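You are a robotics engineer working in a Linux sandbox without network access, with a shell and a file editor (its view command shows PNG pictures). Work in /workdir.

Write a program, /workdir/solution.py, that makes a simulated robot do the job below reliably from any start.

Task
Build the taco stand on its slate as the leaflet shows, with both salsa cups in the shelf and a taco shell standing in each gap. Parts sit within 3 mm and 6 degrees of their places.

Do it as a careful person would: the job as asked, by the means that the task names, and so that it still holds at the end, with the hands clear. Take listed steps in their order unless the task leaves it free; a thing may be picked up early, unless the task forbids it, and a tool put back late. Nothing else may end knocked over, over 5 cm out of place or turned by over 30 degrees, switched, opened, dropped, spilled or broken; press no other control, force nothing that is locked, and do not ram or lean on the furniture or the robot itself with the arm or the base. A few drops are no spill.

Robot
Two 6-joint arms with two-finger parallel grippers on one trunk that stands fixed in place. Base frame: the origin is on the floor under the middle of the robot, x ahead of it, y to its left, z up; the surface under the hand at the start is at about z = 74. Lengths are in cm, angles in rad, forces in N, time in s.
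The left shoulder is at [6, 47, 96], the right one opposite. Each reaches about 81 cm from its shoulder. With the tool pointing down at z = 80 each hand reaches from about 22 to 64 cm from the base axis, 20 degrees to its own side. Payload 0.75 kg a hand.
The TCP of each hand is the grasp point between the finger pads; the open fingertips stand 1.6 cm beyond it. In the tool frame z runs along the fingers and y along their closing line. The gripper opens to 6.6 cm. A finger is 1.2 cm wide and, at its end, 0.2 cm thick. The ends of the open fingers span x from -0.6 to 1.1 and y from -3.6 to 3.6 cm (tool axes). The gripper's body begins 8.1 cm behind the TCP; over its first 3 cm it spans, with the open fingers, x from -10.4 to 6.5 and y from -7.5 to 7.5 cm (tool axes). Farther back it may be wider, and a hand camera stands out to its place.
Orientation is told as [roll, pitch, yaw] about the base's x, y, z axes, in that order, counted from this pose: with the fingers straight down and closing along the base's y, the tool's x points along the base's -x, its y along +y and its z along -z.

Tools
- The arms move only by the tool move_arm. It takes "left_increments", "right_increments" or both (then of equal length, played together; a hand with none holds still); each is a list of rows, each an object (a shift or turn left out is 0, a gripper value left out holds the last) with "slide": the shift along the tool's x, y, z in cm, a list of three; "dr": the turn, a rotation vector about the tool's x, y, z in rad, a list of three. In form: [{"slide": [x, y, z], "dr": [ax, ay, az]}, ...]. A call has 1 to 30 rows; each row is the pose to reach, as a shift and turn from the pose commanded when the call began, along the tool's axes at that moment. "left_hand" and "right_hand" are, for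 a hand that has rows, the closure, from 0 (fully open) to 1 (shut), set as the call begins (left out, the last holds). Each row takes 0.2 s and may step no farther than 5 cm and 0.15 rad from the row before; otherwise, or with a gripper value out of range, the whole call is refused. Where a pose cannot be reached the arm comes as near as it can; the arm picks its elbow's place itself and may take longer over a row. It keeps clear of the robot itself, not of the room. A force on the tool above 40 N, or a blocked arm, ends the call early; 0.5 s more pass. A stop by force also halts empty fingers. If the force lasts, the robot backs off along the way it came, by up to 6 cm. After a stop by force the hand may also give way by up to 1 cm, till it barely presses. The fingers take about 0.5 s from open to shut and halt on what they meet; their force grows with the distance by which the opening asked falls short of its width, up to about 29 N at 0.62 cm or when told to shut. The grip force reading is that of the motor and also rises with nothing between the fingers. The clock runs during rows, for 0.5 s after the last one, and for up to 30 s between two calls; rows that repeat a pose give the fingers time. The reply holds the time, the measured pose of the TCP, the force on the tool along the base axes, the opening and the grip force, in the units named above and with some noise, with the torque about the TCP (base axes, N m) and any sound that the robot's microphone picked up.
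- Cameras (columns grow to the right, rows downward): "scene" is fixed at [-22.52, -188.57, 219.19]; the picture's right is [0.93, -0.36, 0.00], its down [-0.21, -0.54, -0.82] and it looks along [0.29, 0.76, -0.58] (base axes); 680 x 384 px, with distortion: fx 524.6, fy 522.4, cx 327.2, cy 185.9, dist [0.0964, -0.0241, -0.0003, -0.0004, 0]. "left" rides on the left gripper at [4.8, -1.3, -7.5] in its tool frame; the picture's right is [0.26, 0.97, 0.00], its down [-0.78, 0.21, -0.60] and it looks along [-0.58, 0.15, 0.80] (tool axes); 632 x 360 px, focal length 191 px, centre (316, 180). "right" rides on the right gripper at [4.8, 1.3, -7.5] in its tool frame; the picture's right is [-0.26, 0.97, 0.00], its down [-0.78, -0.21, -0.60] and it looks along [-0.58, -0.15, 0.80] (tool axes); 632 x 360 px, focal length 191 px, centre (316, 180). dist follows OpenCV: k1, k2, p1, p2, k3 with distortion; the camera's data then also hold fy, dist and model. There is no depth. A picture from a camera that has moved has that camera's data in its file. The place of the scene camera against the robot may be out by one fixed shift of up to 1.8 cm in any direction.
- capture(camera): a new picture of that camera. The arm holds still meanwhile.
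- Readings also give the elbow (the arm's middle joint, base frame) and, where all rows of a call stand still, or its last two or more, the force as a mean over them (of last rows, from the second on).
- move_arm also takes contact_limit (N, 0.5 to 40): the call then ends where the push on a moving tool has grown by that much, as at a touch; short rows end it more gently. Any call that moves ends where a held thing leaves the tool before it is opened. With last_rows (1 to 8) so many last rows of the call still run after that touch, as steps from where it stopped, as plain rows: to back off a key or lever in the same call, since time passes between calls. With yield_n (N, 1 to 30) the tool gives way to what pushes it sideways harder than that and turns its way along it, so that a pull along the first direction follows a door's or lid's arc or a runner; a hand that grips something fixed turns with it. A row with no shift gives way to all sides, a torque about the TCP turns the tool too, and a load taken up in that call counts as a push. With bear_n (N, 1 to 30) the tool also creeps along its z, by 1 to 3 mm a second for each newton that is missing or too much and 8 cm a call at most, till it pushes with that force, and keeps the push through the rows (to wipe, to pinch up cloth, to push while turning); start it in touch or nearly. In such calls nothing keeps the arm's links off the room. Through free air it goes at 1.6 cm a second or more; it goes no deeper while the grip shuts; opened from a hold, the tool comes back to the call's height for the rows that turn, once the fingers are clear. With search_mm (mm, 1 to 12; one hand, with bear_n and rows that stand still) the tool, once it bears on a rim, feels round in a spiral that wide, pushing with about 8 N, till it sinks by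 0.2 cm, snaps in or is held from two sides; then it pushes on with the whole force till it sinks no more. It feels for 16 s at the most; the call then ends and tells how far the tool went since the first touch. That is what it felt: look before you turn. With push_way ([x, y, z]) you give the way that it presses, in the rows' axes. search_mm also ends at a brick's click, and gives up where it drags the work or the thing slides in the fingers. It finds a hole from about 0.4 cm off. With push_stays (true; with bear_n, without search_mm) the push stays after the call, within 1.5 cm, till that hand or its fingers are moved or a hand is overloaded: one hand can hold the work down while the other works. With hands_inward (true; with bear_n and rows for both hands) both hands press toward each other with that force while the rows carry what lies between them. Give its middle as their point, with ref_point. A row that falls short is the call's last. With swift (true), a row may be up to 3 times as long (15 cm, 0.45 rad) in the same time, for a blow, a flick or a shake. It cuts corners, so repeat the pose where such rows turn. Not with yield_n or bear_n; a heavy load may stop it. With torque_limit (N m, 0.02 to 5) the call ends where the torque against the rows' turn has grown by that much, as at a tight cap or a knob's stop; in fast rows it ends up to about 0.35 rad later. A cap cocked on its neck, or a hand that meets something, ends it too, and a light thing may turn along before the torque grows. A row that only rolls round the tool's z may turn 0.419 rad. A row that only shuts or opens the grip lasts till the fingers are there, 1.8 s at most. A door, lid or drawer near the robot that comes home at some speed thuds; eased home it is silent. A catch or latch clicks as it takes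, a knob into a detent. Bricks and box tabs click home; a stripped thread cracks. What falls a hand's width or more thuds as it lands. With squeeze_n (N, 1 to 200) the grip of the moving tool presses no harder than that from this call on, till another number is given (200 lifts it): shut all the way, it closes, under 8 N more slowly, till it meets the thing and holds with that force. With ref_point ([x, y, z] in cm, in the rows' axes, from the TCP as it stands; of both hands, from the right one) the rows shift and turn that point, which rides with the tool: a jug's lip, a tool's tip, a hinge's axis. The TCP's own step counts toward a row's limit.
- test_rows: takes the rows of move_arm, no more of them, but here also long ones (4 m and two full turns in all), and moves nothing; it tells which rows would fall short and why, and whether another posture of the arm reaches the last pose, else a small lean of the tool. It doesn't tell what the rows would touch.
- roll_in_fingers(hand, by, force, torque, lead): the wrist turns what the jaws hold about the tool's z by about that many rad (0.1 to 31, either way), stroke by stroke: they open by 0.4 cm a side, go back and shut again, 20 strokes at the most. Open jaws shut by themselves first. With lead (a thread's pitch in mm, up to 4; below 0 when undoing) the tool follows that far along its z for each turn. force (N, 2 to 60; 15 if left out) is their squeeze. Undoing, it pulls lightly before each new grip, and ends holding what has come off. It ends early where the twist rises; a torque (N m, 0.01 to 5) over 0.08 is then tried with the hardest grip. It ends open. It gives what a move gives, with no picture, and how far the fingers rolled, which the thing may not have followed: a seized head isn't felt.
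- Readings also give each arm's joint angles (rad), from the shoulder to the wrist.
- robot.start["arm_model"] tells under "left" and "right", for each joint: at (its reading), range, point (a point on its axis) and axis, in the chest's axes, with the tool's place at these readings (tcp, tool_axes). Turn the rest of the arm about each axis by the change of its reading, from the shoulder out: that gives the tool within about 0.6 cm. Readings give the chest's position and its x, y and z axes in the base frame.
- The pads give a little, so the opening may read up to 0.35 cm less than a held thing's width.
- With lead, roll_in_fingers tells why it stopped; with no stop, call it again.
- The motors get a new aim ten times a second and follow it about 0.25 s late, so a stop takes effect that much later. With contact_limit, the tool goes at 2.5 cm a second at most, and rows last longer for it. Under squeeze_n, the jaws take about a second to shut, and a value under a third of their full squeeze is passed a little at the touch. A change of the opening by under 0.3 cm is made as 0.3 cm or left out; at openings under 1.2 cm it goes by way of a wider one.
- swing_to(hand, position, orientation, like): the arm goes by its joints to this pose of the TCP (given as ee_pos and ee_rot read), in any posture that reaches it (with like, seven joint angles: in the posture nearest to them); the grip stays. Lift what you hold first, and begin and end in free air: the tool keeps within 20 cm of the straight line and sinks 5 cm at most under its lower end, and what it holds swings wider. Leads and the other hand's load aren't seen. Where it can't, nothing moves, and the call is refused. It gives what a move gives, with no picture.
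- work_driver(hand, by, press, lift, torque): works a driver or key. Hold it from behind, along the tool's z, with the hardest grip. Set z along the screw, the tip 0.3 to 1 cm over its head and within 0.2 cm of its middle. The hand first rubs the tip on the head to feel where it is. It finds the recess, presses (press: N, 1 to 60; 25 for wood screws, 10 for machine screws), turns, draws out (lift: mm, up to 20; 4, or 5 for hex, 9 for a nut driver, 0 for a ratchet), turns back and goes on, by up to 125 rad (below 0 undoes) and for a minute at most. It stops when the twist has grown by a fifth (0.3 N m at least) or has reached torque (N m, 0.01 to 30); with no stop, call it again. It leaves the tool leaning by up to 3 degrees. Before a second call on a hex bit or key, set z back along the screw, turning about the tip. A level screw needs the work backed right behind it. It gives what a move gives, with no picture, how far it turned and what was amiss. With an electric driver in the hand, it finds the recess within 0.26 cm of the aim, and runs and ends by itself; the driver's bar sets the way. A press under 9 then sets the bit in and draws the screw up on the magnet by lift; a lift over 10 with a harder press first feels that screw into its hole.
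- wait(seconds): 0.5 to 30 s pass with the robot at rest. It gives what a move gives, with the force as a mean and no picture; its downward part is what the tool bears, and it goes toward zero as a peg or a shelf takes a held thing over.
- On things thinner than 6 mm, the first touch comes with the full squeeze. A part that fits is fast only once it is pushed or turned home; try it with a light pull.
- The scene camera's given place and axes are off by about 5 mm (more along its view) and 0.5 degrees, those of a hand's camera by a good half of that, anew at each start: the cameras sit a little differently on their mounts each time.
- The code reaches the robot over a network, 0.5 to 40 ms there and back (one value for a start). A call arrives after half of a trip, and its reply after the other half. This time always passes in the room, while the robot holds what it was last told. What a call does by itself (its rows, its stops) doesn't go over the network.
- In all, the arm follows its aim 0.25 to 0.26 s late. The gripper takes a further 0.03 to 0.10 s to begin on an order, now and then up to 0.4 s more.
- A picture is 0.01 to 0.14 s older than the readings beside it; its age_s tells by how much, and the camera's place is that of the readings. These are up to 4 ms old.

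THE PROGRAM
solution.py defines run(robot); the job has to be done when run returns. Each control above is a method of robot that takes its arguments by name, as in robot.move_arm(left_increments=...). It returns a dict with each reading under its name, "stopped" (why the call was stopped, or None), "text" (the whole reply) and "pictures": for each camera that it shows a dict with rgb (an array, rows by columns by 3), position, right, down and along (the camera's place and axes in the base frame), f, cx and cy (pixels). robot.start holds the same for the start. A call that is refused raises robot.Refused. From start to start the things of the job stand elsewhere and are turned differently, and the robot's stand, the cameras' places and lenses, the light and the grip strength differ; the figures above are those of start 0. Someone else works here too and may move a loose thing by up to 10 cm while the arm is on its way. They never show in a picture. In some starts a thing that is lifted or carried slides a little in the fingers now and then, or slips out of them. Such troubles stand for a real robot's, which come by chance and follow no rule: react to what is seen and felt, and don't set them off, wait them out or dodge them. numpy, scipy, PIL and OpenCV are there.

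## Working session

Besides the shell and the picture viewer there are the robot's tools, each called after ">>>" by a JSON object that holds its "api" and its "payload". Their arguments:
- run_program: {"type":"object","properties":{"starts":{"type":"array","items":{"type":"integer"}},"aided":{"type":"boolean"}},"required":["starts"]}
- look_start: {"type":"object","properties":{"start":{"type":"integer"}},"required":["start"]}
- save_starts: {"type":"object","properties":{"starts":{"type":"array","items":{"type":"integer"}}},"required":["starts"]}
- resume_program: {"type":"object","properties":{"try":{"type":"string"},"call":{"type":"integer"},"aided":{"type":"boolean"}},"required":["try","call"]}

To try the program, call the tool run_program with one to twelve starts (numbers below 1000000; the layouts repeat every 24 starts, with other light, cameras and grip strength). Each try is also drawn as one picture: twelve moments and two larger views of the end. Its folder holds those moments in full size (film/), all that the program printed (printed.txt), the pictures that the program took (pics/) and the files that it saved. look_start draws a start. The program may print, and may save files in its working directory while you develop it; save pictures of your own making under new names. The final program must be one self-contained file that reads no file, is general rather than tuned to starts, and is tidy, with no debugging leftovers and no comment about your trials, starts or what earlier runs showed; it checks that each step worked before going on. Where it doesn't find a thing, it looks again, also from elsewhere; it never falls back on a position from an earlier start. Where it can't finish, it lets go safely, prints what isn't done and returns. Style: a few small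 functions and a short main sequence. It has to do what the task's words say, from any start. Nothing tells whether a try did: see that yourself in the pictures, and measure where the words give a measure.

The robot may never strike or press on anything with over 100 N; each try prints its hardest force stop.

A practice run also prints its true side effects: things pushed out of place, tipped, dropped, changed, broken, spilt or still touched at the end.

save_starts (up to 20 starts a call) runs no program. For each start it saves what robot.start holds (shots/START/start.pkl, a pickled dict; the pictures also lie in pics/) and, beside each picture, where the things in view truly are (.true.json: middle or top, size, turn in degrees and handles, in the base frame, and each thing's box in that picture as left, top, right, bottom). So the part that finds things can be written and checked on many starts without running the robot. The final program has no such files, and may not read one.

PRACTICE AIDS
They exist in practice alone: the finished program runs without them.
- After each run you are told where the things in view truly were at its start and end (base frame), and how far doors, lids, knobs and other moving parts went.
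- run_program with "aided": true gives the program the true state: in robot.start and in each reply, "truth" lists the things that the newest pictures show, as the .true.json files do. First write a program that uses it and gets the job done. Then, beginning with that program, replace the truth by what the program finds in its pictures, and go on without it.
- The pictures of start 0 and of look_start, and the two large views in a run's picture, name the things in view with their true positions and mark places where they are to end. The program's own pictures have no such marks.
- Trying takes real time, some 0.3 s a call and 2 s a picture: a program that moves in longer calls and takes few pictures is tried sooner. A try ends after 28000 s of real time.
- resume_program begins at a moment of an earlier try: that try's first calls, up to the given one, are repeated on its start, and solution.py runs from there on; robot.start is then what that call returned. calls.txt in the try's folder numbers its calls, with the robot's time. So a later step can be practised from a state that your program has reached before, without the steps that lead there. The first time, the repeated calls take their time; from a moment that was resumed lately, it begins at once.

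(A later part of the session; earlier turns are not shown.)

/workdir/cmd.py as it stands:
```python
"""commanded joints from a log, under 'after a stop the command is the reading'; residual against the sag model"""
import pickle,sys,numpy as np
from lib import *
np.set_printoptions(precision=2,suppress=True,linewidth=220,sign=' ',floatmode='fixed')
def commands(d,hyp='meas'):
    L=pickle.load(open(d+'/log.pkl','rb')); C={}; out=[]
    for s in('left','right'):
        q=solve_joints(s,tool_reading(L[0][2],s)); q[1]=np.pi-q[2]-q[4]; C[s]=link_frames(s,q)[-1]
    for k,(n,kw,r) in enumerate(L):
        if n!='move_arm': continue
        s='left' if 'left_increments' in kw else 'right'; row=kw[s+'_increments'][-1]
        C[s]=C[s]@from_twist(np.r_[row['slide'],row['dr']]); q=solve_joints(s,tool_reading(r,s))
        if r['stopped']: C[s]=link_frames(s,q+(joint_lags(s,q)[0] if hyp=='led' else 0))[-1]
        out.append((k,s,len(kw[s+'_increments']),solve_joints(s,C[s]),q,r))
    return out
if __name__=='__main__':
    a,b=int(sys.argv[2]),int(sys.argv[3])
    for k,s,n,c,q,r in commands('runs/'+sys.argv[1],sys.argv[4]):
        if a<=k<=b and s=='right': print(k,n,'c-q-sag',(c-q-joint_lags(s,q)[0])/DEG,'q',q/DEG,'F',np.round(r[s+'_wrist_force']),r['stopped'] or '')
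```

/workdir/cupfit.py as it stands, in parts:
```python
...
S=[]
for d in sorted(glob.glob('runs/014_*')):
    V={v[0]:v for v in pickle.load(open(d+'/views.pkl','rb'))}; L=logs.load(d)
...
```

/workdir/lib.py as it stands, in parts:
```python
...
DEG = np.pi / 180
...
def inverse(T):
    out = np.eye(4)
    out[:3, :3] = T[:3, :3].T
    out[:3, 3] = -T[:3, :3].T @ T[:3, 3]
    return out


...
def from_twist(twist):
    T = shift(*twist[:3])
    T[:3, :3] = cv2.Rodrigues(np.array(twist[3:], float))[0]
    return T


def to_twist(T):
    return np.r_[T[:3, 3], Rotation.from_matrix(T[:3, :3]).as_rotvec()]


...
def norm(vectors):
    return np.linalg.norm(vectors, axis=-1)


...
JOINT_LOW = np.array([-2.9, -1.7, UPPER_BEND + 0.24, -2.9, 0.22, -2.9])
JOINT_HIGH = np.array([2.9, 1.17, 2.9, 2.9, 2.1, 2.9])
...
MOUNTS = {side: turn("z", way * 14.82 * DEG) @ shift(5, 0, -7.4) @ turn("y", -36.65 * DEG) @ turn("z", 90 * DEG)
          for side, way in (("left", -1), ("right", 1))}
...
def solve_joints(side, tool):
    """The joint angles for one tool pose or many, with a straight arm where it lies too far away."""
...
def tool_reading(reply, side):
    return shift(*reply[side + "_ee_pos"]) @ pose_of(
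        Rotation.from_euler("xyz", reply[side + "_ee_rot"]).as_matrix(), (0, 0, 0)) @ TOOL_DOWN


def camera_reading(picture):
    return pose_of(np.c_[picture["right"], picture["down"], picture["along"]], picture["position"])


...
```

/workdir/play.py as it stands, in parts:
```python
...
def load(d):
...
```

```bash
cd /workdir && python cmd.py 014_start71 840 902 led | cut -c1-170; python cmd.py 014_start71 470 500 meas | cut -c1-170;
```

```text
840 6 c-q-sag [-0.06  0.05 -0.59 -0.01  0.43 -0.28] q [ -0.80  53.33  54.92   8.01  73.30 -13.93] F [ 8.00 -1.00  5.00] 
841 11 c-q-sag [-0.02 -0.56  0.19 -0.12 -0.28 -0.07] q [ -0.81  51.30  53.19   7.97  77.12 -13.54] F [ 7.00  0.00 -0.00] 
843 30 c-q-sag [-0.02  0.92 -0.62  0.09  0.00  0.03] q [ 29.17  30.22  62.19   2.21  78.63  41.56] F [-6.00 -4.00 -3.00] 
844 11 c-q-sag [-0.10 -0.73  0.76 -0.05 -0.59 -0.30] q [ 30.86  49.34  46.81   5.25  77.14  45.62] F [ 0.00  1.00  0.00] 
848 11 c-q-sag [-0.16 -1.38  1.98 -0.11 -1.33 -0.24] q [ 28.38  61.52  29.16  11.35  90.06  43.38] F [-0.00 -0.00 -1.00] 
851 4 c-q-sag [-0.09 -0.91  0.65 -0.03 -0.68 -0.08] q [ 28.36  61.06  30.32  11.15  89.41  43.21] F [-4.00 -2.00 -2.00] 
854 4 c-q-sag [-0.10 -0.70 -0.04 -0.27 -0.03  0.01] q [ 28.35  60.56  31.44  11.36  88.44  43.06] F [ 8.00  5.00  0.00] 
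857 3 c-q-sag [-0.12 -1.63  0.57 -0.20 -0.52 -0.27] q [ 28.36  60.58  31.43  11.32  88.39  43.06] F [ 10.00   6.00   0.00] 
858 3 c-q-sag [-0.21 -1.97  0.75 -0.15 -0.61 -0.21] q [ 28.28  60.48  32.14  11.08  88.04  42.87] F [10.00  7.00 -0.00] 
859 1 c-q-sag [-0.06 -0.46 -0.80 -0.10  0.35 -0.08] q [ 28.25  60.44  32.77  11.08  87.45  42.84] F [ 9.00  5.00  1.00] 
862 5 c-q-sag [ 0.23  0.30 -0.11 -0.39 -0.08  0.19] q [ 28.25  60.25  31.32  10.94  88.32  43.07] F [ 5.00  3.00  1.00] 
865 4 c-q-sag [ 0.02  0.13 -0.33 -0.02  0.10  0.12] q [ 28.30  60.14  30.95  11.05  89.04  43.02] F [-3.00 -2.00 -1.00] 
868 7 c-q-sag [ 0.07 -0.28 -0.90 -0.03  0.31  0.03] q [ 28.29  60.13  32.34  10.91  88.39  43.09] F [ 9.00  4.00  0.00] 
871 2 c-q-sag [ 0.23 -1.66  0.10 -0.25 -0.35 -0.05] q [ 28.35  60.01  33.19  10.76  87.37  42.81] F [11.00  6.00 -1.00] 
872 1 c-q-sag [ 0.05 -0.17 -0.99 -0.18  0.44  0.01] q [ 28.32  59.83  33.88  10.81  86.90  42.80] F [ 0.00  0.00 -1.00] 
875 5 c-q-sag [ 0.10  0.26 -0.20 -0.25  0.04  0.03] q [ 28.51  59.83  32.48  10.62  87.63  43.17] F [ 6.00  2.00  0.00] 
876 7 c-q-sag [ 0.01 -0.42  0.04 -0.03 -0.21 -0.10] q [ 28.79  59.90  33.38  10.00  87.11  43.41] F [-3.00 -2.00 -1.00] 
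877 4 c-q-sag [ 0.07 -0.30  0.22  0.02 -0.34 -0.12] q [ 28.80  59.84  33.10   9.80  87.30  43.52] F [-7.00 -5.00 -2.00] 
878 5 c-q-sag [-0.03 -0.36 -0.08 -0.05 -0.07  0.05] q [ 29.04  59.86  33.56   9.60  86.94  43.57] F [ 7.00  2.00  4.00] 
881 4 c-q-sag [ 0.01  0.43  0.45 -0.13 -0.45 -0.04] q [ 29.22  59.69  31.72   9.24  88.26  44.07] F [-9.00 -4.00 -1.00] 
882 7 c-q-sag [-0.07 -0.12 -1.07 -0.21  0.28 -0.09] q [ 28.67  59.18  34.42  10.76  87.14  43.18] F [-5.00 -4.00 -1.00] 
885 2 c-q-sag [-0.01 -1.76  0.99 -0.23 -0.81 -0.39] q [ 28.64  59.24  34.23  10.42  86.66  43.10] F [10.00  4.00 -0.00] 
886 1 c-q-sag [-0.03 -0.35 -0.46 -0.08  0.08 -0.11] q [ 28.66  59.28  34.62  10.37  86.49  43.19] F [-3.00 -4.00 -2.00] 
889 4 c-q-sag [-0.05  0.29  0.39  0.01 -0.56 -0.18] q [ 28.82  59.20  33.23  10.05  87.42  43.54] F [-8.00 -5.00 -1.00] 
892 4 c-q-sag [-0.18 -0.12 -0.22 -0.12 -0.05 -0.14] q [ 28.79  59.20  33.57  10.52  87.65  43.18] F [ 6.00  4.00  1.00] 
895 3 c-q-sag [-0.25 -1.37  0.75 -0.13 -0.61 -0.18] q [ 28.76  59.08  34.16  10.22  86.72  42.90] F [ 7.00  2.00 -0.00] 
896 2 c-q-sag [-0.22  0.74  0.85  0.16 -0.59 -0.11] q [ 28.72  59.44  34.32  10.25  86.56  42.91] F [ 1.00  1.00  1.00] 
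897 1 c-q-sag [-0.03 -0.61  1.38 -0.13 -1.18 -0.14] q [ 28.69  59.79  32.93  10.28  87.65  42.96] F [-7.00 -4.00 -1.00] 
900 6 c-q-sag [-0.04  0.55  0.29  0.10 -0.35 -0.14] q [ 28.82  59.57  32.20   9.73  87.97  43.23] F [-9.00 -6.00 -1.00] 
470 16 c-q-sag [-0.45  0.14 -0.40  0.25  0.11 -0.62] q [ 24.22 -24.27 124.38  -7.21  63.24  28.18] F [ 1.00  1.00  0.00] 
471 1 c-q-sag [-0.45  0.14 -0.40  0.25  0.11 -0.62] q [ 24.22 -24.27 124.38  -7.21  63.24  28.18] F [ 1.00  1.00  2.00] 
473 12 c-q-sag [-0.29 -0.43  0.12 -0.15  0.31 -0.21] q [ 28.04  -0.14 131.22  -0.15  62.62  -2.14] F [ 2.00  1.00 -0.00] 
475 1 c-q-sag [-0.28 -0.40  0.10 -0.15  0.31 -0.21] q [ 28.03  -0.16 131.25  -0.16  62.62  -2.14] F [ 2.00  1.00  0.00] 
476 9 c-q-sag [ 0.04 -0.37  0.22 -0.23  0.12  0.09] q [ 28.11   4.27 135.07  -0.74  53.54  -0.92] F [ 2.00  0.00 -1.00] 
478 11 c-q-sag [-0.23 -0.28  0.19 -0.10 -0.05 -0.29] q [ 27.95  10.47 137.74  -0.72  44.51   0.05] F [ 0.00  0.00 -2.00] 
479 6 c-q-sag [-0.27 -0.20  0.12  0.02  0.05 -0.52] q [ 27.98  10.39 137.81  -0.84  44.41   0.28] F [ 2.00 -1.00  0.00] 
480 11 c-q-sag [-0.00  0.55  0.00  0.00 -0.00 -0.00] q [ 27.98   4.90 137.01  -0.61  50.17   0.07] F [-0.00  0.00 -0.00] stopped in row 7 (right hand): the held thing lef
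482 1 c-q-sag [-0.06  0.55  0.00  0.09 -0.00 -0.28] q [ 28.02   4.99 136.94  -0.60  50.27   0.11] F [-1.00 -1.00  1.00] 
483 1 c-q-sag [ 0.03  0.55  0.00 -0.12 -0.00  0.16] q [ 27.94   4.99 136.94  -0.39  50.27  -0.33] F [-0.00  0.00  0.00] 
484 12 c-q-sag [ 0.25  0.06 -0.08 -0.12 -0.07  0.16] q [ 23.80 -23.17 123.39  -7.00  64.05  28.44] F [ 1.00  0.00  0.00] 
485 1 c-q-sag [ 0.21  0.07 -0.09 -0.11 -0.08  0.12] q [ 23.83 -23.18 123.40  -7.01  64.06  28.47] F [ 2.00  0.00  2.00] 
497 14 c-q-sag [-0.04  0.19 -0.19  0.25 -0.01 -0.19] q [38.00 22.86 76.42  5.31 62.90 -2.52] F [ 1.00  0.00 -0.00] 
499 12 c-q-sag [-0.02 -0.11  0.25 -0.13  0.02 -0.00] q [ 39.29  28.67  65.60  17.05  98.91 -30.24] F [ 4.00  3.00  2.00] 
```

```bash
cd /workdir && cat > t10.py <<'EOF'
from cmd import *
L=pickle.load(open('runs/014_start71/log.pkl','rb'))
print(L[859][2]['text']); print(L[861][2].keys()); print({k:v for k,v in L[861][2]['pictures']['right'].items()})
for k in range(857,882):
    n,kw,r=L[k]
    if n=='capture':
        if kw['camera']=='right': print(k,'cam ',solve_joints('right',camera_reading(r['pictures']['right'])@inverse(MOUNTS['right']))/DEG)
    else: print(k,'tool',solve_joints('right',tool_reading(r,'right'))/DEG,np.array(r['right_joint angles'])/DEG)
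EOF
mv cmd.py cmds.py; sed -i 's/from cmd /from cmds /' t10.py; python t10.py
```

```text
time_s: 1435.1
left_ee_pos: [50.29, -0.32, 91.45]
left_ee_rot: [-0.072, -0.995, -1.169]
left_wrist_force: [1.0, 0.1, -1.2]
left_ft_torque: [-0.01, -0.04, 0.0]
left_gripper_width: 6.6
left_gripper_force: 0.1
left_joint angles: [0.677, 0.672, 0.0, 1.365, 1.213, 0.51, -1.461]
left_elbow: [24.2, 32.4, 115.81]
right_ee_pos: [55.96, -15.8, 84.34]
right_ee_rot: [0.134, 0.14, -0.255]
right_wrist_force: [9.2, 4.9, 1.2]
right_ft_torque: [-0.03, 0.14, 0.03]
right_gripper_width: 0.13
right_gripper_force: 27.8
right_joint angles: [0.492, 1.056, 0.0, 0.571, 0.194, 1.527, 0.745]
right_elbow: [31.63, -33.3, 105.62]
right joints allow a turn about the tool's z of: [2.269, -3.665]
chest position: [-0.0, -0.01, 96.01]
chest axes: [[1.0, 0.0, 0.0001], [0.0, 1.0, 0.0], [-0.0001, 0.0, 1.0]]
dict_keys(['stopped', 'text', 'taken', 'truth', 'pictures'])
{'position': array([ 52.55, -14.56,  92.44]), 'right': array([ 0.50,  0.86,  0.09]), 'down': array([ 0.75, -0.49,  0.45]), 'along': array([ 0.43, -0.16, -0.89]), 'f': 191.2, 'cx': 316.0, 'cy': 180.0, 'age_s': 0.033, 'rgb': None}
857 tool [ 28.36  60.58  31.43  11.32  88.39  43.06] [ 28.30  60.62   0.00  31.28  11.29  88.52  42.97]
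858 tool [ 28.28  60.48  32.14  11.08  88.04  42.87] [ 28.30  60.50   0.00  32.09  11.12  88.12  42.80]
859 tool [ 28.25  60.44  32.77  11.08  87.45  42.84] [ 28.19  60.50   0.00  32.72  11.12  87.49  42.69]
861 cam  [ 28.22  61.04  31.58  11.02  87.94  42.93]
862 tool [ 28.25  60.25  31.32  10.94  88.32  43.07] [ 28.30  60.22   0.00  31.40  11.00  88.41  42.97]
864 cam  [ 28.23  60.93  30.03  10.89  88.91  43.21]
865 tool [ 28.30  60.14  30.95  11.05  89.04  43.02] [ 28.30  60.10   0.00  31.00  11.12  89.09  42.97]
867 cam  [ 28.22  60.69  29.70  11.01  89.68  43.11]
868 tool [ 28.29  60.13  32.34  10.91  88.39  43.09] [ 28.30  60.22   0.00  32.20  11.00  88.52  43.09]
870 cam  [ 28.26  60.95  30.79  10.90  89.09  43.28]
871 tool [ 28.35  60.01  33.19  10.76  87.37  42.81] [ 28.30  60.10   0.00  33.12  10.77  87.38  42.80]
872 tool [ 28.32  59.83  33.88  10.81  86.90  42.80] [ 28.30  59.87   0.00  33.69  10.77  87.09  42.69]
874 cam  [ 28.30  60.43  32.70  10.66  87.43  42.88]
875 tool [ 28.51  59.83  32.48  10.62  87.63  43.17] [ 28.48  59.87   0.00  32.37  10.60  87.72  43.09]
876 tool [ 28.79  59.90  33.38  10.00  87.11  43.41] [ 28.82  59.87   0.00  33.40  10.08  87.20  43.32]
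877 tool [ 28.80  59.84  33.10   9.80  87.30  43.52] [ 28.82  59.87   0.00  33.12   9.80  87.32  43.37]
878 tool [ 29.04  59.86  33.56   9.60  86.94  43.57] [ 28.99  59.87   0.00  33.52   9.63  86.97  43.60]
880 cam  [ 29.01  60.46  32.37   9.54  87.45  43.76]
881 tool [ 29.22  59.69  31.72   9.24  88.26  44.07] [ 29.22  59.70   0.00  31.68   9.28  88.41  44.00]
```

```bash
cd /workdir && cat > t11.py <<'EOF'
from cmds import *
import glob
np.set_printoptions(precision=3,suppress=True,linewidth=220,sign=' ',floatmode='fixed')
for d in sorted(glob.glob('runs/014_*')):
    L=pickle.load(open(d+'/log.pkl','rb')); D={'left':[],'right':[]}; last=L[0][2]
    for n,kw,r in L[1:]:
        if n=='capture':
            s=kw['camera']; T=inverse(tool_reading(last,s))@camera_reading(r['pictures'][s])@inverse(MOUNTS[s]); t=to_twist(T); D[s].append(np.r_[t[:3],t[3:]/DEG])
        else: last=r
    for s in D: print(d[-2:],s[0],np.median(D[s],0),np.subtract(*np.percentile(D[s],[84,16],0))/2)
EOF
python t11.py
```

```text
66 l [ 0.002  0.037  0.006  0.002  0.006  0.007] [ 0.045  0.040  0.023  0.043  0.040  0.032]
66 r [-0.012  0.005 -0.019 -0.007  0.019  0.016] [ 0.095  0.112  0.042  0.042  0.039  0.033]
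67 l [-0.009  0.006  0.017  0.014  0.006 -0.002] [ 0.023  0.036  0.018  0.039  0.040  0.026]
67 r [ 0.061  0.037 -0.068 -0.012  0.022  0.010] [ 0.109  0.061  0.039  0.045  0.036  0.033]
69 l [ 0.023  0.028  0.000 -0.011  0.011 -0.043] [ 0.083  0.070  0.040  0.047  0.038  0.033]
69 r [-0.033 -0.067  0.016 -0.004  0.011 -0.029] [ 0.089  0.073  0.039  0.046  0.040  0.033]
70 l [-0.013  0.008  0.019  0.000  0.031  0.031] [ 0.026  0.052  0.019  0.051  0.058  0.029]
70 r [ 0.077  0.004 -0.070 -0.007 -0.017  0.023] [ 0.094  0.086  0.037  0.047  0.053  0.039]
71 l [ 0.070  0.031 -0.068  0.008 -0.047  0.061] [ 0.039  0.036  0.049  0.053  0.052  0.041]
71 r [-0.083  0.001  0.014  0.019 -0.029  0.026] [ 0.105  0.095  0.043  0.075  0.092  0.040]
72 l [ 0.084 -0.039 -0.028  0.039  0.041  0.005] [ 0.021  0.036  0.027  0.048  0.036  0.038]
72 r [-0.043  0.000  0.019 -0.007  0.012  0.067] [ 0.078  0.121  0.048  0.046  0.047  0.035]
73 l [ 0.010 -0.004 -0.000 -0.035  0.054 -0.044] [ 0.045  0.044  0.024  0.078  0.117  0.058]
73 r [ 0.047  0.069 -0.024 -0.085  0.057  0.046] [ 0.041  0.048  0.032  0.067  0.073  0.064]
74 l [ 0.004  0.041  0.002  0.019 -0.017 -0.021] [ 0.029  0.050  0.023  0.057  0.059  0.031]
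74 r [ 0.007 -0.025 -0.033 -0.006  0.026  0.006] [ 0.099  0.108  0.034  0.056  0.059  0.035]
75 l [ 0.008  0.045 -0.003  0.012  0.024  0.106] [ 0.038  0.040  0.026  0.054  0.055  0.030]
75 r [ 0.009 -0.040 -0.021  0.020 -0.001  0.101] [ 0.059  0.111  0.030  0.079  0.068  0.044]
78 l [-0.014 -0.018  0.012  0.017  0.014  0.011] [ 0.051  0.105  0.036  0.071  0.066  0.047]
78 r [ 0.045  0.092  0.004  0.018  0.050  0.030] [ 0.109  0.143  0.043  0.076  0.073  0.030]
80 l [-0.005 -0.001 -0.003 -0.012  0.017 -0.037] [ 0.028  0.052  0.021  0.070  0.057  0.040]
80 r [ 0.032  0.050 -0.026 -0.005 -0.005 -0.028] [ 0.051  0.051  0.041  0.052  0.042  0.034]
85 l [ 0.069 -0.017 -0.025  0.033 -0.002  0.058] [ 0.038  0.039  0.029  0.049  0.040  0.032]
85 r [-0.019  0.019  0.029  0.005  0.013  0.055] [ 0.074  0.085  0.044  0.069  0.048  0.037]
```

```bash
cd /workdir && cat > t12.py <<'EOF'
from cmds import *
np.set_printoptions(precision=2,suppress=True,linewidth=220,sign=' ',floatmode='fixed')
L=pickle.load(open('runs/014_start71/log.pkl','rb')); last=L[0][2]; s='right'; pend=None
for k,(n,kw,r) in enumerate(L):
    if not k: continue
    if n=='capture':
        if kw['camera']==s: pend=(k,camera_reading(r['pictures'][s])@inverse(MOUNTS[s]),tool_reading(last,s))
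    else:
        last=r
        if pend and (pend[0]<120 or 800<pend[0]<870):
            k0,C,T=pend; T2=tool_reading(r,s); still=s+'_increments' not in kw or len(kw[s+'_increments'])==1
            print(k0,T[:3,3],'cam-tool (base)',C[:3,3]-T[:3,3],'next-tool',T2[:3,3]-T[:3,3] if still else '')
        pend=None
EOF
python t12.py
```

```text
17 [ 44.72 -10.47  99.25] cam-tool (base) [ 0.14  0.05 -0.00] next-tool 
19 [ 36.64 -13.57 100.04] cam-tool (base) [ 0.17  0.06  0.00] next-tool 
21 [ 36.29 -45.60  99.99] cam-tool (base) [ 0.18  0.05 -0.01] next-tool 
23 [ 44.54 -43.77  99.97] cam-tool (base) [ 0.17  0.03  0.01] next-tool 
25 [ 53.75 -51.58 100.99] cam-tool (base) [ 0.10  0.04 -0.01] next-tool 
27 [ 53.36 -25.82 101.70] cam-tool (base) [ 0.15  0.04 -0.00] next-tool 
41 [ 46.64 -13.01  97.85] cam-tool (base) [ 0.12  0.03  0.01] next-tool 
43 [ 37.14 -14.04  98.81] cam-tool (base) [ 0.17  0.04 -0.02] next-tool 
45 [ 36.46 -45.75  98.88] cam-tool (base) [ 0.15  0.04 -0.02] next-tool 
47 [ 46.35 -45.51  97.80] cam-tool (base) [ 0.15  0.05 -0.02] next-tool 
49 [ 56.39 -54.25  98.69] cam-tool (base) [ 0.14  0.02 -0.01] next-tool 
51 [ 55.93 -28.72  99.31] cam-tool (base) [ 0.13  0.05  0.03] next-tool 
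54 [ 33.86 -12.03  85.30] cam-tool (base) [ 0.16  0.02  0.01] next-tool [ 0.10  0.12  0.06]
57 [ 33.95 -11.59  81.42] cam-tool (base) [ 0.15  0.06 -0.01] next-tool 
61 [ 33.85 -11.22  80.29] cam-tool (base) [ 0.16  0.00 -0.01] next-tool 
65 [ 54.74 -16.69  82.13] cam-tool (base) [ 0.13  0.04 -0.05] next-tool 
68 [ 54.54 -16.81  78.88] cam-tool (base) [ 0.14  0.03  0.01] next-tool 
78 [ 54.66 -17.05  77.67] cam-tool (base) [ 0.15  0.03  0.01] next-tool [ 0.05  0.01  0.01]
82 [ 54.55 -17.46  81.58] cam-tool (base) [ 0.13  0.02 -0.03] next-tool 
87 [ 29.35 -12.13  85.30] cam-tool (base) [ 0.14  0.06  0.01] next-tool [ 0.04  0.01  0.02]
90 [ 29.78 -12.03  81.26] cam-tool (base) [ 0.14  0.03  0.03] next-tool 
94 [ 30.03 -11.90  80.43] cam-tool (base) [ 0.16  0.01 -0.02] next-tool 
98 [ 50.77 -15.47  82.09] cam-tool (base) [ 0.13  0.03  0.01] next-tool 
101 [ 50.59 -15.67  79.11] cam-tool (base) [ 0.13  0.06 -0.00] next-tool 
104 [ 50.62 -15.56  79.25] cam-tool (base) [ 0.14  0.00 -0.02] next-tool 
107 [ 50.51 -15.56  79.18] cam-tool (base) [ 0.14  0.03  0.01] next-tool 
116 [ 50.39 -15.58  77.97] cam-tool (base) [ 0.14  0.01 -0.02] next-tool [ 0.09  0.06  0.14]
801 [ 54.28 -40.71  88.11] cam-tool (base) [ 0.14  0.01 -0.01] next-tool [ 0.03  0.00  0.00]
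804 [ 54.74 -40.20  84.34] cam-tool (base) [ 0.10  0.03  0.02] next-tool [ 0.00  0.03  0.01]
821 [ 44.57 -10.10  99.62] cam-tool (base) [ 0.17  0.01  0.00] next-tool 
823 [ 36.75 -13.40  99.88] cam-tool (base) [ 0.17  0.03 -0.02] next-tool 
825 [ 36.50 -45.38  99.57] cam-tool (base) [ 0.16  0.05 -0.06] next-tool 
827 [ 44.70 -43.64  99.69] cam-tool (base) [ 0.15  0.02 -0.02] next-tool 
829 [ 53.99 -51.62 100.84] cam-tool (base) [ 0.13  0.03  0.01] next-tool 
831 [ 53.47 -25.76 101.46] cam-tool (base) [ 0.16  0.07 -0.02] next-tool 
834 [ 61.60 -46.04  88.44] cam-tool (base) [ 0.14 -0.00  0.02] next-tool [-0.10  0.01 -0.30]
837 [ 61.61 -45.73  83.82] cam-tool (base) [ 0.17  0.05  0.01] next-tool 
842 [ 61.70 -45.09  82.82] cam-tool (base) [ 0.14  0.01  0.01] next-tool 
847 [ 55.58 -15.31  88.10] cam-tool (base) [ 0.15  0.01  0.01] next-tool 
850 [ 56.00 -15.52  85.14] cam-tool (base) [ 0.14  0.04 -0.01] next-tool 
853 [ 55.96 -15.64  84.99] cam-tool (base) [ 0.16  0.03  0.01] next-tool 
856 [ 55.96 -15.57  84.93] cam-tool (base) [ 0.17  0.01  0.00] next-tool 
861 [ 55.96 -15.80  84.34] cam-tool (base) [ 0.15  0.02  0.00] next-tool 
864 [ 56.21 -15.72  85.28] cam-tool (base) [ 0.13  0.03 -0.02] next-tool 
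867 [ 56.08 -15.69  85.60] cam-tool (base) [ 0.15 -0.02  0.08] next-tool 
```

```bash
cd /workdir && cat runs/*/notes.txt 2>/dev/null | grep STOPPED | sed 's/^\[[^]]*\] //; s/row [0-9]*/row N/' | sort | uniq -c | sort -rn | cut -c1-260 | head; cat > t11.py <<'EOF'
from cmds import *
import glob
np.set_printoptions(precision=3,suppress=True,linewidth=220,sign=' ',floatmode='fixed')
for d in sorted(glob.glob('runs/014_*'))[::2]:
    L=pickle.load(open(d+'/log.pkl','rb')); D={'left':[],'right':[]}; last=L[0][2]; J={'left':[],'right':[]}
    for n,kw,r in L[1:]:
        if n=='capture':
            s=kw['camera']; A=tool_reading(last,s); B=camera_reading(r['pictures'][s]); A=A@MOUNTS[s]; D[s].append(np.r_[B[:3,3]-A[:3,3],to_twist(B@inverse(A))[3:]/DEG])
        else:
            last=r
            for s in J:
                q=np.delete(r[s+'_joint angles'],2); q0=solve_joints(s,tool_reading(r,s)); q[0]+=0 if s=='right' else -2*q[0]*0; J[s].append((abs(q)-abs(q0))/DEG)
    for s in D: print(d[-2:],s[0],np.median(D[s],0),np.subtract(*np.percentile(D[s],[84,16],0))/2, np.median(J[s],0)[1:3])
EOF
python t11.py
```

```text
      2 STOPPED stopped in row N (right hand): the held thing left the tool; the commanded pose is now the measured one
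      1 STOPPED stopped in row N (left hand): the held thing left the tool; the commanded pose is now the measured one
66 l [ 0.053  0.010 -0.015  0.000 -0.011 -0.006] [ 0.029  0.024  0.019  0.032  0.034  0.046] [-0.012 -0.004]
66 r [ 0.004 -0.124 -0.007 -0.002 -0.017 -0.022] [ 0.027  0.025  0.016  0.036  0.034  0.041] [-0.008 -0.006]
69 l [-0.011  0.086 -0.026  0.012 -0.016  0.054] [ 0.029  0.027  0.015  0.033  0.037  0.037] [-0.003 -0.010]
69 r [ 0.139  0.036 -0.016 -0.000 -0.010  0.038] [ 0.025  0.027  0.017  0.036  0.037  0.044] [-0.004 -0.012]
71 l [-0.013  0.110 -0.025 -0.032 -0.073 -0.030] [ 0.020  0.026  0.017  0.041  0.031  0.048] [-0.013 -0.011]
71 r [ 0.130  0.040 -0.007 -0.041 -0.086 -0.045] [ 0.033  0.020  0.018  0.042  0.041  0.042] [ 0.000 -0.017]
73 l [-0.020 -0.042 -0.001  0.064  0.119  0.019] [ 0.023  0.025  0.019  0.036  0.036  0.043] [-0.007 -0.017]
73 r [-0.093 -0.005  0.008  0.059  0.125  0.009] [ 0.023  0.028  0.018  0.039  0.031  0.045] [-0.000 -0.016]
75 l [ 0.053  0.031 -0.012  0.037 -0.047 -0.105] [ 0.025  0.026  0.020  0.037  0.033  0.042] [-0.010 -0.024]
75 r [ 0.023 -0.113  0.004  0.036 -0.052 -0.120] [ 0.030  0.024  0.018  0.035  0.038  0.040] [-0.009 -0.008]
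80 l [-0.013 -0.049 -0.006  0.039 -0.036  0.047] [ 0.028  0.024  0.019  0.031  0.045  0.036] [-0.009 -0.013]
80 r [-0.102 -0.018  0.006  0.032 -0.033  0.022] [ 0.025  0.027  0.016  0.036  0.030  0.047] [-0.007 -0.015]
```

```bash
cd /workdir && cat > t11.py <<'EOF'
from cmds import *
import glob
np.set_printoptions(precision=3,suppress=True,linewidth=220,sign=' ',floatmode='fixed')
R=[]
for d in sorted(glob.glob('runs/014_*')):
    L=pickle.load(open(d+'/log.pkl','rb')); D=[]; last=L[0][2]
    for k,(n,kw,r) in enumerate(L):
        if n=='capture':
            s=kw['camera']; A=tool_reading(last,s); B=camera_reading(r['pictures'][s])@inverse(MOUNTS[s]); D.append((A,B,k,len(lk.get(s+'_increments',[]))))
        else: last=r; lk=kw
    X=from_twist(np.mean([to_twist(B@inverse(A)) for A,B,k,n in D],0))
    for A,B,k,n in D: R.append(np.r_[(inverse(X)@B)[:3,3]-A[:3,3],n,int(d[-2:]),k])
R=np.array(R); e=norm(R[:,:3])
for lo,hi in((0,0),(1,1),(2,5),(6,12),(13,30)):
    m=(R[:,3]>=lo)&(R[:,3]<=hi); print(lo,hi,m.sum(),R[m,:3].std(0),np.percentile(e[m],[50,90,99,100]))
print(R[np.argsort(-e)[:8]])
EOF
python t11.py
```

```text
0 0 1063 [ 0.058  0.053  0.020] [ 0.077  0.112  0.136  0.156]
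1 1 180 [ 0.055  0.044  0.020] [ 0.070  0.106  0.127  0.146]
2 5 260 [ 0.059  0.047  0.027] [ 0.073  0.110  0.155  0.243]
6 12 1012 [ 0.062  0.045  0.026] [ 0.074  0.115  0.149  0.176]
13 30 643 [ 0.061  0.051  0.026] [ 0.077  0.116  0.153  0.173]
[[  0.143   0.010   0.195   4.000  71.000 948.000]
 [  0.174   0.027   0.004  11.000  85.000 508.000]
 [  0.134  -0.100   0.048  11.000  78.000  10.000]
 [  0.167   0.046   0.008  16.000  85.000  21.000]
 [ -0.151   0.053  -0.061   4.000  71.000 141.000]
 [  0.155   0.004  -0.048  19.000  71.000 617.000]
 [  0.154   0.044  -0.019  11.000  85.000 656.000]
 [  0.110  -0.017   0.115  11.000  71.000 967.000]]
```

```bash
cd /workdir && cat play.py; grep -h "calls" runs/014_start6[69]/printed.txt; python - <<'EOF'
import pickle,numpy as np
from lib import *
np.set_printoptions(precision=2,suppress=True)
for d,a,b in(('66',528,556),('69',417,445)):
    L=pickle.load(open(f'runs/014_start{d}/log.pkl','rb'))
    for k in range(a,b):
        n,kw,r=L[k]
        if n=='move_arm' and 'right_increments' in kw and (k<a+8 or k>b-12): print(d,k,len(kw['right_increments']),np.array(r['right_ee_pos']),solve_joints('right',tool_reading(r,'right')))
print(JOINT_LOW,JOINT_HIGH)
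EOF
grep -A8 "no free way" runs/014_start66/notes.txt | cut -c1-200 | tail -8;  grep -A8 "no free way" runs/014_start69/notes.txt | cut -c1-200 | tail -8
```

```text
from lib import *
import pickle,sys,glob
np.set_printoptions(precision=3,suppress=True,linewidth=220)
NAMES=('salsa cup','taco shell','green divider','slotted rail','red cup shelf')
def load(d):
    L=pickle.load(open(d+'/log.pkl','rb')); out={}
    for side in('left','right'):
        Q=[];obs=[]
        for n,kw,r in L:
            if n!='capture':
                T=tool_reading(r,side); Q.append(solve_joints(side,T)); w=r[side+'_gripper_width']; shut=r[side+'_gripper_force']>8; F=norm(np.array(r[side+'_wrist_force']))
            elif shut:
                c=[t for t in r.get('truth') or [] if t['name'] in NAMES and t['foot_top_z'][0]>74.7 and norm(np.array(t['centre'])-T[:3,3])<5]
                if c:
                    t=min(c,key=lambda t:norm(np.array(t['centre'])-T[:3,3]))
                    if not obs or obs[-1][0]!=len(Q)-1: obs.append((len(Q)-1,np.array(t['centre']),t['name']))
        out[side]=(np.array(Q),obs)
    return out
D=[load(d) for d in sorted(glob.glob('runs/014_*'))]
def play(Q,b):
    P=Q.copy()
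    for k in range(1,len(Q)): P[k]=np.clip(P[k-1],Q[k]-b,Q[k]+b)
    return P
def resid(b):
    R=[]
    for o in D:
        for side,(Q,obs) in o.items():
            P=play(Q,b)
            for (i,p,n),(j,q,m) in zip(obs,obs[1:]):
                if n==m and j-i<=5 and norm(p-q)<0.7 and n in NAMES[:2]:
                    A,B=link_frames(side,P[i])[-1],link_frames(side,P[j])[-1]
                    R.append(np.r_[q-apply(B@inverse(A),p),apply(B@inverse(A),p)-p])
    return np.array(R)
R=resid(np.zeros(6)); print(len(R),'std',R[:,:3].std(0),'robust',1.48*np.median(abs(R[:,:3]),0),'move',R[:,3:].std(0),'slope',[np.polyfit(R[:,3+k],R[:,k],1)[0].round(2) for k in range(3)])
for j in range(6):
    print(j,[ '%.4f'%np.sqrt(np.mean(resid(np.eye(6)[j]*b*DEG)[:,:3].clip(-.25,.25)**2)) for b in (0,.03,.06,.1,.2,.3,.5)])
calls 697 wall 1934 sim 1206 done 14
calls 710 wall 2101 sim 1172 done 13
66 529 9 [ 41.57 -39.29  80.19] [ 0.32  0.65  1.62 -0.19  1.4  -0.04]
66 530 6 [ 41.59 -39.29  80.19] [ 0.32  0.65  1.62 -0.19  1.4  -0.04]
66 531 11 [ 41.5  -39.27  83.07] [ 0.32  0.59  1.61 -0.19  1.46 -0.05]
66 534 1 [ 41.54 -39.26  83.05] [ 0.32  0.59  1.61 -0.19  1.46 -0.05]
66 535 14 [ 41.52 -39.27  88.01] [ 0.32  0.5   1.58 -0.19  1.58 -0.07]
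66 548 30 [52.14 -1.53 87.66] [ 0.88  0.9   0.85 -0.41  1.01 -2.08]
66 552 11 [52.39 -1.7  84.64] [ 0.87  0.95  0.84 -0.39  0.98 -2.1 ]
66 555 3 [52.35 -1.69 84.22] [ 0.87  0.95  0.85 -0.4   0.97 -2.08]
69 418 11 [40.56 -6.31 81.18] [ 0.89  0.81  1.14 -0.06  1.21  0.1 ]
69 419 6 [40.58 -6.28 81.22] [ 0.89  0.81  1.14 -0.06  1.21  0.1 ]
69 420 11 [40.59 -6.35 84.07] [ 0.89  0.77  1.11 -0.06  1.27  0.1 ]
69 423 1 [40.6  -6.33 84.11] [ 0.89  0.77  1.11 -0.06  1.28  0.1 ]
69 424 14 [40.62 -6.3  88.9 ] [ 0.89  0.72  1.04 -0.06  1.4   0.09]
69 437 23 [40.71 -6.13 88.23] [ 0.89  0.73  1.04 -0.05  1.38  0.8 ]
69 441 11 [40.85 -6.13 85.22] [ 0.88  0.76  1.1  -0.05  1.29  0.79]
69 444 4 [40.71 -6.26 84.91] [ 0.88  0.76  1.11 -0.05  1.28  0.8 ]
[-2.9  -1.7   0.44 -2.9   0.22 -2.9 ] [2.9  1.17 2.9  2.9  2.1  2.9 ]
[547 966s] STOCK missing [] open 3 (0.5, 'slate')
[547 966s] PLAN shell [34.48 -38.86 98.63] right 0.0 tilt 31 w 0.2 right 1.1 tilt 31 w 0.2
[551 978s] look | l sla0.49/59 rai0.33/18 she0.59/39 div0.58/15 she0.53/182 div0.61/82 she0.61/187 cup0.60/37 | r sla0.31/58 rai0.39/63 rai0.44/110 she0.46/182 she0.49/63 div0.28/55 div0.29/91 div0.47
[551 978s] off [0. -0.08 3.93] [0.07 2.01 -0.28] TRUE [0.1 -0. 3.82] err [0.02 -0.09 0.11] tilt 2
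[554 981s] look | l sla0.53/66 rai0.42/17 she0.53/51 div0.45/25 div0.63/30 she0.52/169 div0.60/82 she0.54/161 cup0.56/31 cup0.46/36 | r sla0.28/59 rai0.37/120 rai0.55/45 she0.42/188 she0.49/161 div0.2
[554 981s] off [-0.08 0.15 0.75] [0.01 -0.29 -0.04] TRUE [-0.1 0.2 0.72] err [0. -0.05 0.03] tilt 0
[555 983s] press [0. 0. 0.22] w 0.00 [-0.07 0.07 0.33] [0.25 0.11 -0.19] F [1.2 0.7 2.3]
[558 983s] look | l sla0.52/68 rai0.44/17 she0.59/47 div0.39/26 div0.66/30 she0.51/171 div0.61/82 cup0.59/18 she0.58/157 cup0.41/40 | r sla0.28/58 rai0.58/42 rai0.41/107 she0.51/167 div0.36/112 div0.2
[436 725s] STOCK missing [] open 5 (0.4, 'shell')
[436 725s] PLAN cup [33.65 -37.64 98.42] right 0.0 tilt 0 w 4.2 right 0.1 tilt 0 w 4.2
[440 738s] look | l sla0.50/199 rai0.57/97 rai0.47/60 she0.52/159 div0.52/64 div0.62/63 div0.62/63 div0.65/56 div0.72/52 cup0.57/15 cup0.20/88 | r sla0.51/173 rai0.54/58 she0.48/177 div0.46/50 div0.64
[440 738s] off [0.15 -0.09 7.17] [0.16 0.14 -0.09] TRUE [0.05 -0.14 7.1 ] err [0.1 0.04 0.07] tilt 0
[443 741s] look | l sla0.48/225 rai0.57/85 rai0.37/47 she0.43/99 div0.62/64 div0.55/63 div0.62/63 div0.67/58 div0.74/52 cup0.50/111 | r sla0.54/174 rai0.62/37 rai0.48/37 she0.51/244 div0.49/55 div0.66
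[443 741s] off [0.12 -0.29 4.25] [-0.14 -0.02 0.39] TRUE [0. -0.33 4. ] err [0.11 0.05 0.25] tilt 0
[446 743s] look | l sla0.49/227 rai0.58/82 rai0.40/50 she0.46/95 div0.63/64 div0.56/64 div0.63/62 div0.69/57 div0.75/52 cup0.51/110 | r sla0.57/168 rai0.66/31 rai0.62/44 she0.53/255 div0.52/49 div0.69
[446 743s] off [0.05 -0.08 3.89] [0.19 -0.13 0.05] TRUE [-0.04 -0.11 3.7 ] err [0.09 0.02 0.19] tilt 0
```

```bash
cd /workdir && for d in runs/014_*; do grep -B2 "TROUBLE.*\(not where\|not seen\|did not stay\|not stayed\)" $d/notes.txt | grep "look\|TROUBLE" | cut -c1-230 | sed "s/^/${d: -2} /"; done | head -60; grep -h " shows " runs/014_*/notes.txt | cut -c1-100 | awk '{$1="";$2="";print}' | head -50
```

```text
66 [73 127s] look | l sla0.44/189 rai0.65/206 rai0.51/160 | r sla0.45/78 rai0.50/171 rai0.42/118
66 [73 127s] TROUBLE the stand is not where it was
66 [110 193s] look | l div0.55/138 div0.52/133 div0.54/109 div0.59/70 div0.68/66 div0.41/129
66 [110 193s] TROUBLE the divider is not where it was
66 [577 1014s] look | r sla0.56/154 she0.62/136 she0.57/216 she0.53/248 cup0.64/107
66 [580 1018s] look | r she0.63/112 sla0.42/57 she0.11/252 she0.52/219 rai0.42/19 cup0.59/105
66 [580 1018s] TROUBLE the shell is not where it was
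67 [505 874s] look | l sla0.48/163 rai0.47/67 rai0.46/80 div0.24/107 div0.18/30 div0.45/99 div0.45/70 div0.65/61 she0.42/246
67 [508 878s] look | l sla0.51/121 rai0.52/35 rai0.45/73 she0.39/265 div0.22/85 div0.40/99 div0.50/82 div0.66/83
67 [508 878s] TROUBLE the shell is not where it was
69 [534 885s] look | l sla0.42/151 rai0.58/100 rai0.52/108 div0.59/78 div0.51/114 div0.55/37 div0.56/104 div0.62/110 she0.42/206
69 [534 885s] TROUBLE the shell is not where it was
71 [141 254s] look | r div0.67/176 rai0.46/82 sla0.41/91 rai0.56/64 | l div0.58/145 rai0.60/201 sla0.42/65 rai0.52/107
71 [141 254s] TROUBLE the stand is not where it was
71 [588 1004s] look | r she0.56/130 she0.12/256
71 [588 1004s] TROUBLE the shell is not where it was
71 [735 1232s] look | r she0.67/205 she0.44/250 cup0.59/96 she0.60/83 sla0.33/64
71 [738 1236s] look | r she0.68/146 she0.39/280 cup0.47/67 she0.60/81 sla0.49/56
71 [738 1236s] TROUBLE the shell is not where it was
71 [768 1288s] look | r she0.67/204 she0.45/251 cup0.60/94 she0.57/82 sla0.30/64
71 [771 1292s] look | r she0.68/153 she0.37/280 cup0.45/65 she0.60/81 sla0.44/53
71 [771 1292s] TROUBLE the shell is not where it was
71 [801 1343s] look | r she0.58/243 she0.43/177 cup0.47/51 she0.59/42 sla0.48/34
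71 [804 1347s] look | r she0.55/197 she0.37/199 cup0.41/53 she0.62/49 sla0.41/40
71 [804 1347s] TROUBLE the shell is not where it was
72 [522 858s] look | l sla0.50/121 rai0.49/83 rai0.49/84 she0.63/126 she0.53/202 div0.38/115 div0.28/37 div0.60/109 div0.70/79 she0.43/203
72 [525 862s] look | l sla0.46/74 rai0.44/67 rai0.47/84 she0.68/137 she0.58/223 she0.36/207 div0.40/126 div0.57/93 div0.33/31 div0.70/111
72 [525 862s] TROUBLE the shell is not where it was
73 [73 126s] look | r sla0.39/218 rai0.62/126 rai0.54/169 | l rai0.59/210 sla0.45/88 rai0.48/145
73 [73 126s] TROUBLE the stand is not where it was
73 [99 182s] look | r sla0.44/215 rai0.63/125 rai0.58/160 | l rai0.61/208 sla0.46/88 rai0.49/146
73 [99 182s] TROUBLE the stand is not where it was
74 [401 708s] look | r she0.62/133 she0.61/64 cup0.44/178
74 [404 712s] look | r she0.62/126 cup0.01/180 she0.68/35
74 [404 712s] TROUBLE the cup is not where it was
75 [682 1137s] TROUBLE a part has not stayed in its place
75 [710 1187s] look | r rai0.42/30 rai0.31/36 she0.63/124 she0.49/172 she0.44/192 div0.36/21 div0.30/43 div0.27/74 she0.65/116 div0.40/30 she0.47/164 cup0.56/89 cup0.57/102
75 [715 1194s] look | r rai0.42/24 sla0.57/18 rai0.28/40 she0.64/166 she0.43/188 she0.42/188 div0.37/65 she0.40/173 div0.46/31 div0.29/96 she0.58/149 div0.41/32 cup0.44/113 cup0.56/60
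75 [715 1194s] TROUBLE the shell is not where it was
78 [599 1038s] look | l sla0.45/128 rai0.48/64 rai0.53/69 she0.58/166 she0.41/170 she0.65/135 div0.29/112 div0.40/37 div0.48/108 she0.37/195 cup0.57/102
78 [599 1038s] TROUBLE the shell is not where it was
  shows slate [(0.46, 224), (0.44, 205), (0.45, 154)]
  shows shell [(0.15, 158), (0.08, 107), (0.09, 102)]
  shows slate [(0.38, 175), (0.38, 169), (0.46, 60)]
  shows shell [(0.41, 187), (0.52, 186), (0.4, 89)]
  shows shell [(0.41, 161), (0.57, 158), (0.37, 105)]
  shows shell [(0.38, 160), (0.58, 143), (0.42, 134)]
  shows shell [(0.29, 194), (0.43, 186), (0.64, 93)]
  shows slate [(0.43, 183), (0.55, 172), (0.44, 167)]
  shows shell [(0.61, 158), (0.4, 152), (0.37, 123)]
  shows slate [(0.53, 172), (0.47, 171), (0.54, 66)]
  shows slate [(0.47, 182), (0.48, 175), (0.59, 101)]
  shows slate [(0.54, 277), (0.54, 252), (0.44, 196)]
  shows slate [(0.43, 207), (0.39, 185), (0.6, 151)]
  shows slate [(0.42, 197), (0.37, 172), (0.62, 136)]
  shows shell [(0.14, 141), (0.15, 124), (0.1, 117)]
  shows slate [(0.41, 199), (0.38, 155), (0.58, 129)]
  shows slate [(0.47, 231), (0.53, 175), (0.54, 160)]
  shows slate [(0.51, 203), (0.46, 201), (0.49, 187)]
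  shows shell [(0.45, 87)]
  shows shell [(0.42, 92)]
  shows slate [(0.55, 205), (0.42, 179), (0.44, 161)]
  shows slate [(0.47, 176), (0.5, 167), (0.56, 97)]
  shows divider [(0.45, 31)]
  shows slate [(0.45, 231), (0.45, 204), (0.56, 132)]
  shows shell [(0.45, 202), (0.4, 136), (0.42, 129)]
  shows slate [(0.48, 205), (0.45, 205), (0.58, 191)]
  shows shell [(0.46, 179), (0.43, 128), (0.46, 104)]
  shows slate [(0.52, 219), (0.45, 203), (0.57, 130)]
  shows shell [(0.48, 199), (0.42, 136), (0.4, 130)]
  shows shell [(0.52, 167), (0.44, 145), (0.4, 123)]
  shows slate [(0.5, 204), (0.44, 202), (0.57, 195)]
  shows cup [(0.01, 125), (0.01, 94), (0.02, 36)]
  shows slate [(0.59, 192), (0.4, 177), (0.47, 167)]
  shows shell [(0.45, 201), (0.41, 118), (0.32, 98)]
  shows shell [(0.6, 167), (0.49, 142), (0.29, 99)]
  shows slate [(0.41, 177), (0.43, 171), (0.56, 98)]
  shows shell [(0.32, 161), (0.58, 148), (0.45, 137)]
  shows divider [(0.47, 96), (0.41, 84), (0.45, 73)]
  shows slate [(0.43, 175), (0.38, 168), (0.5, 88)]
  shows slate [(0.43, 183), (0.53, 172), (0.5, 73)]
```

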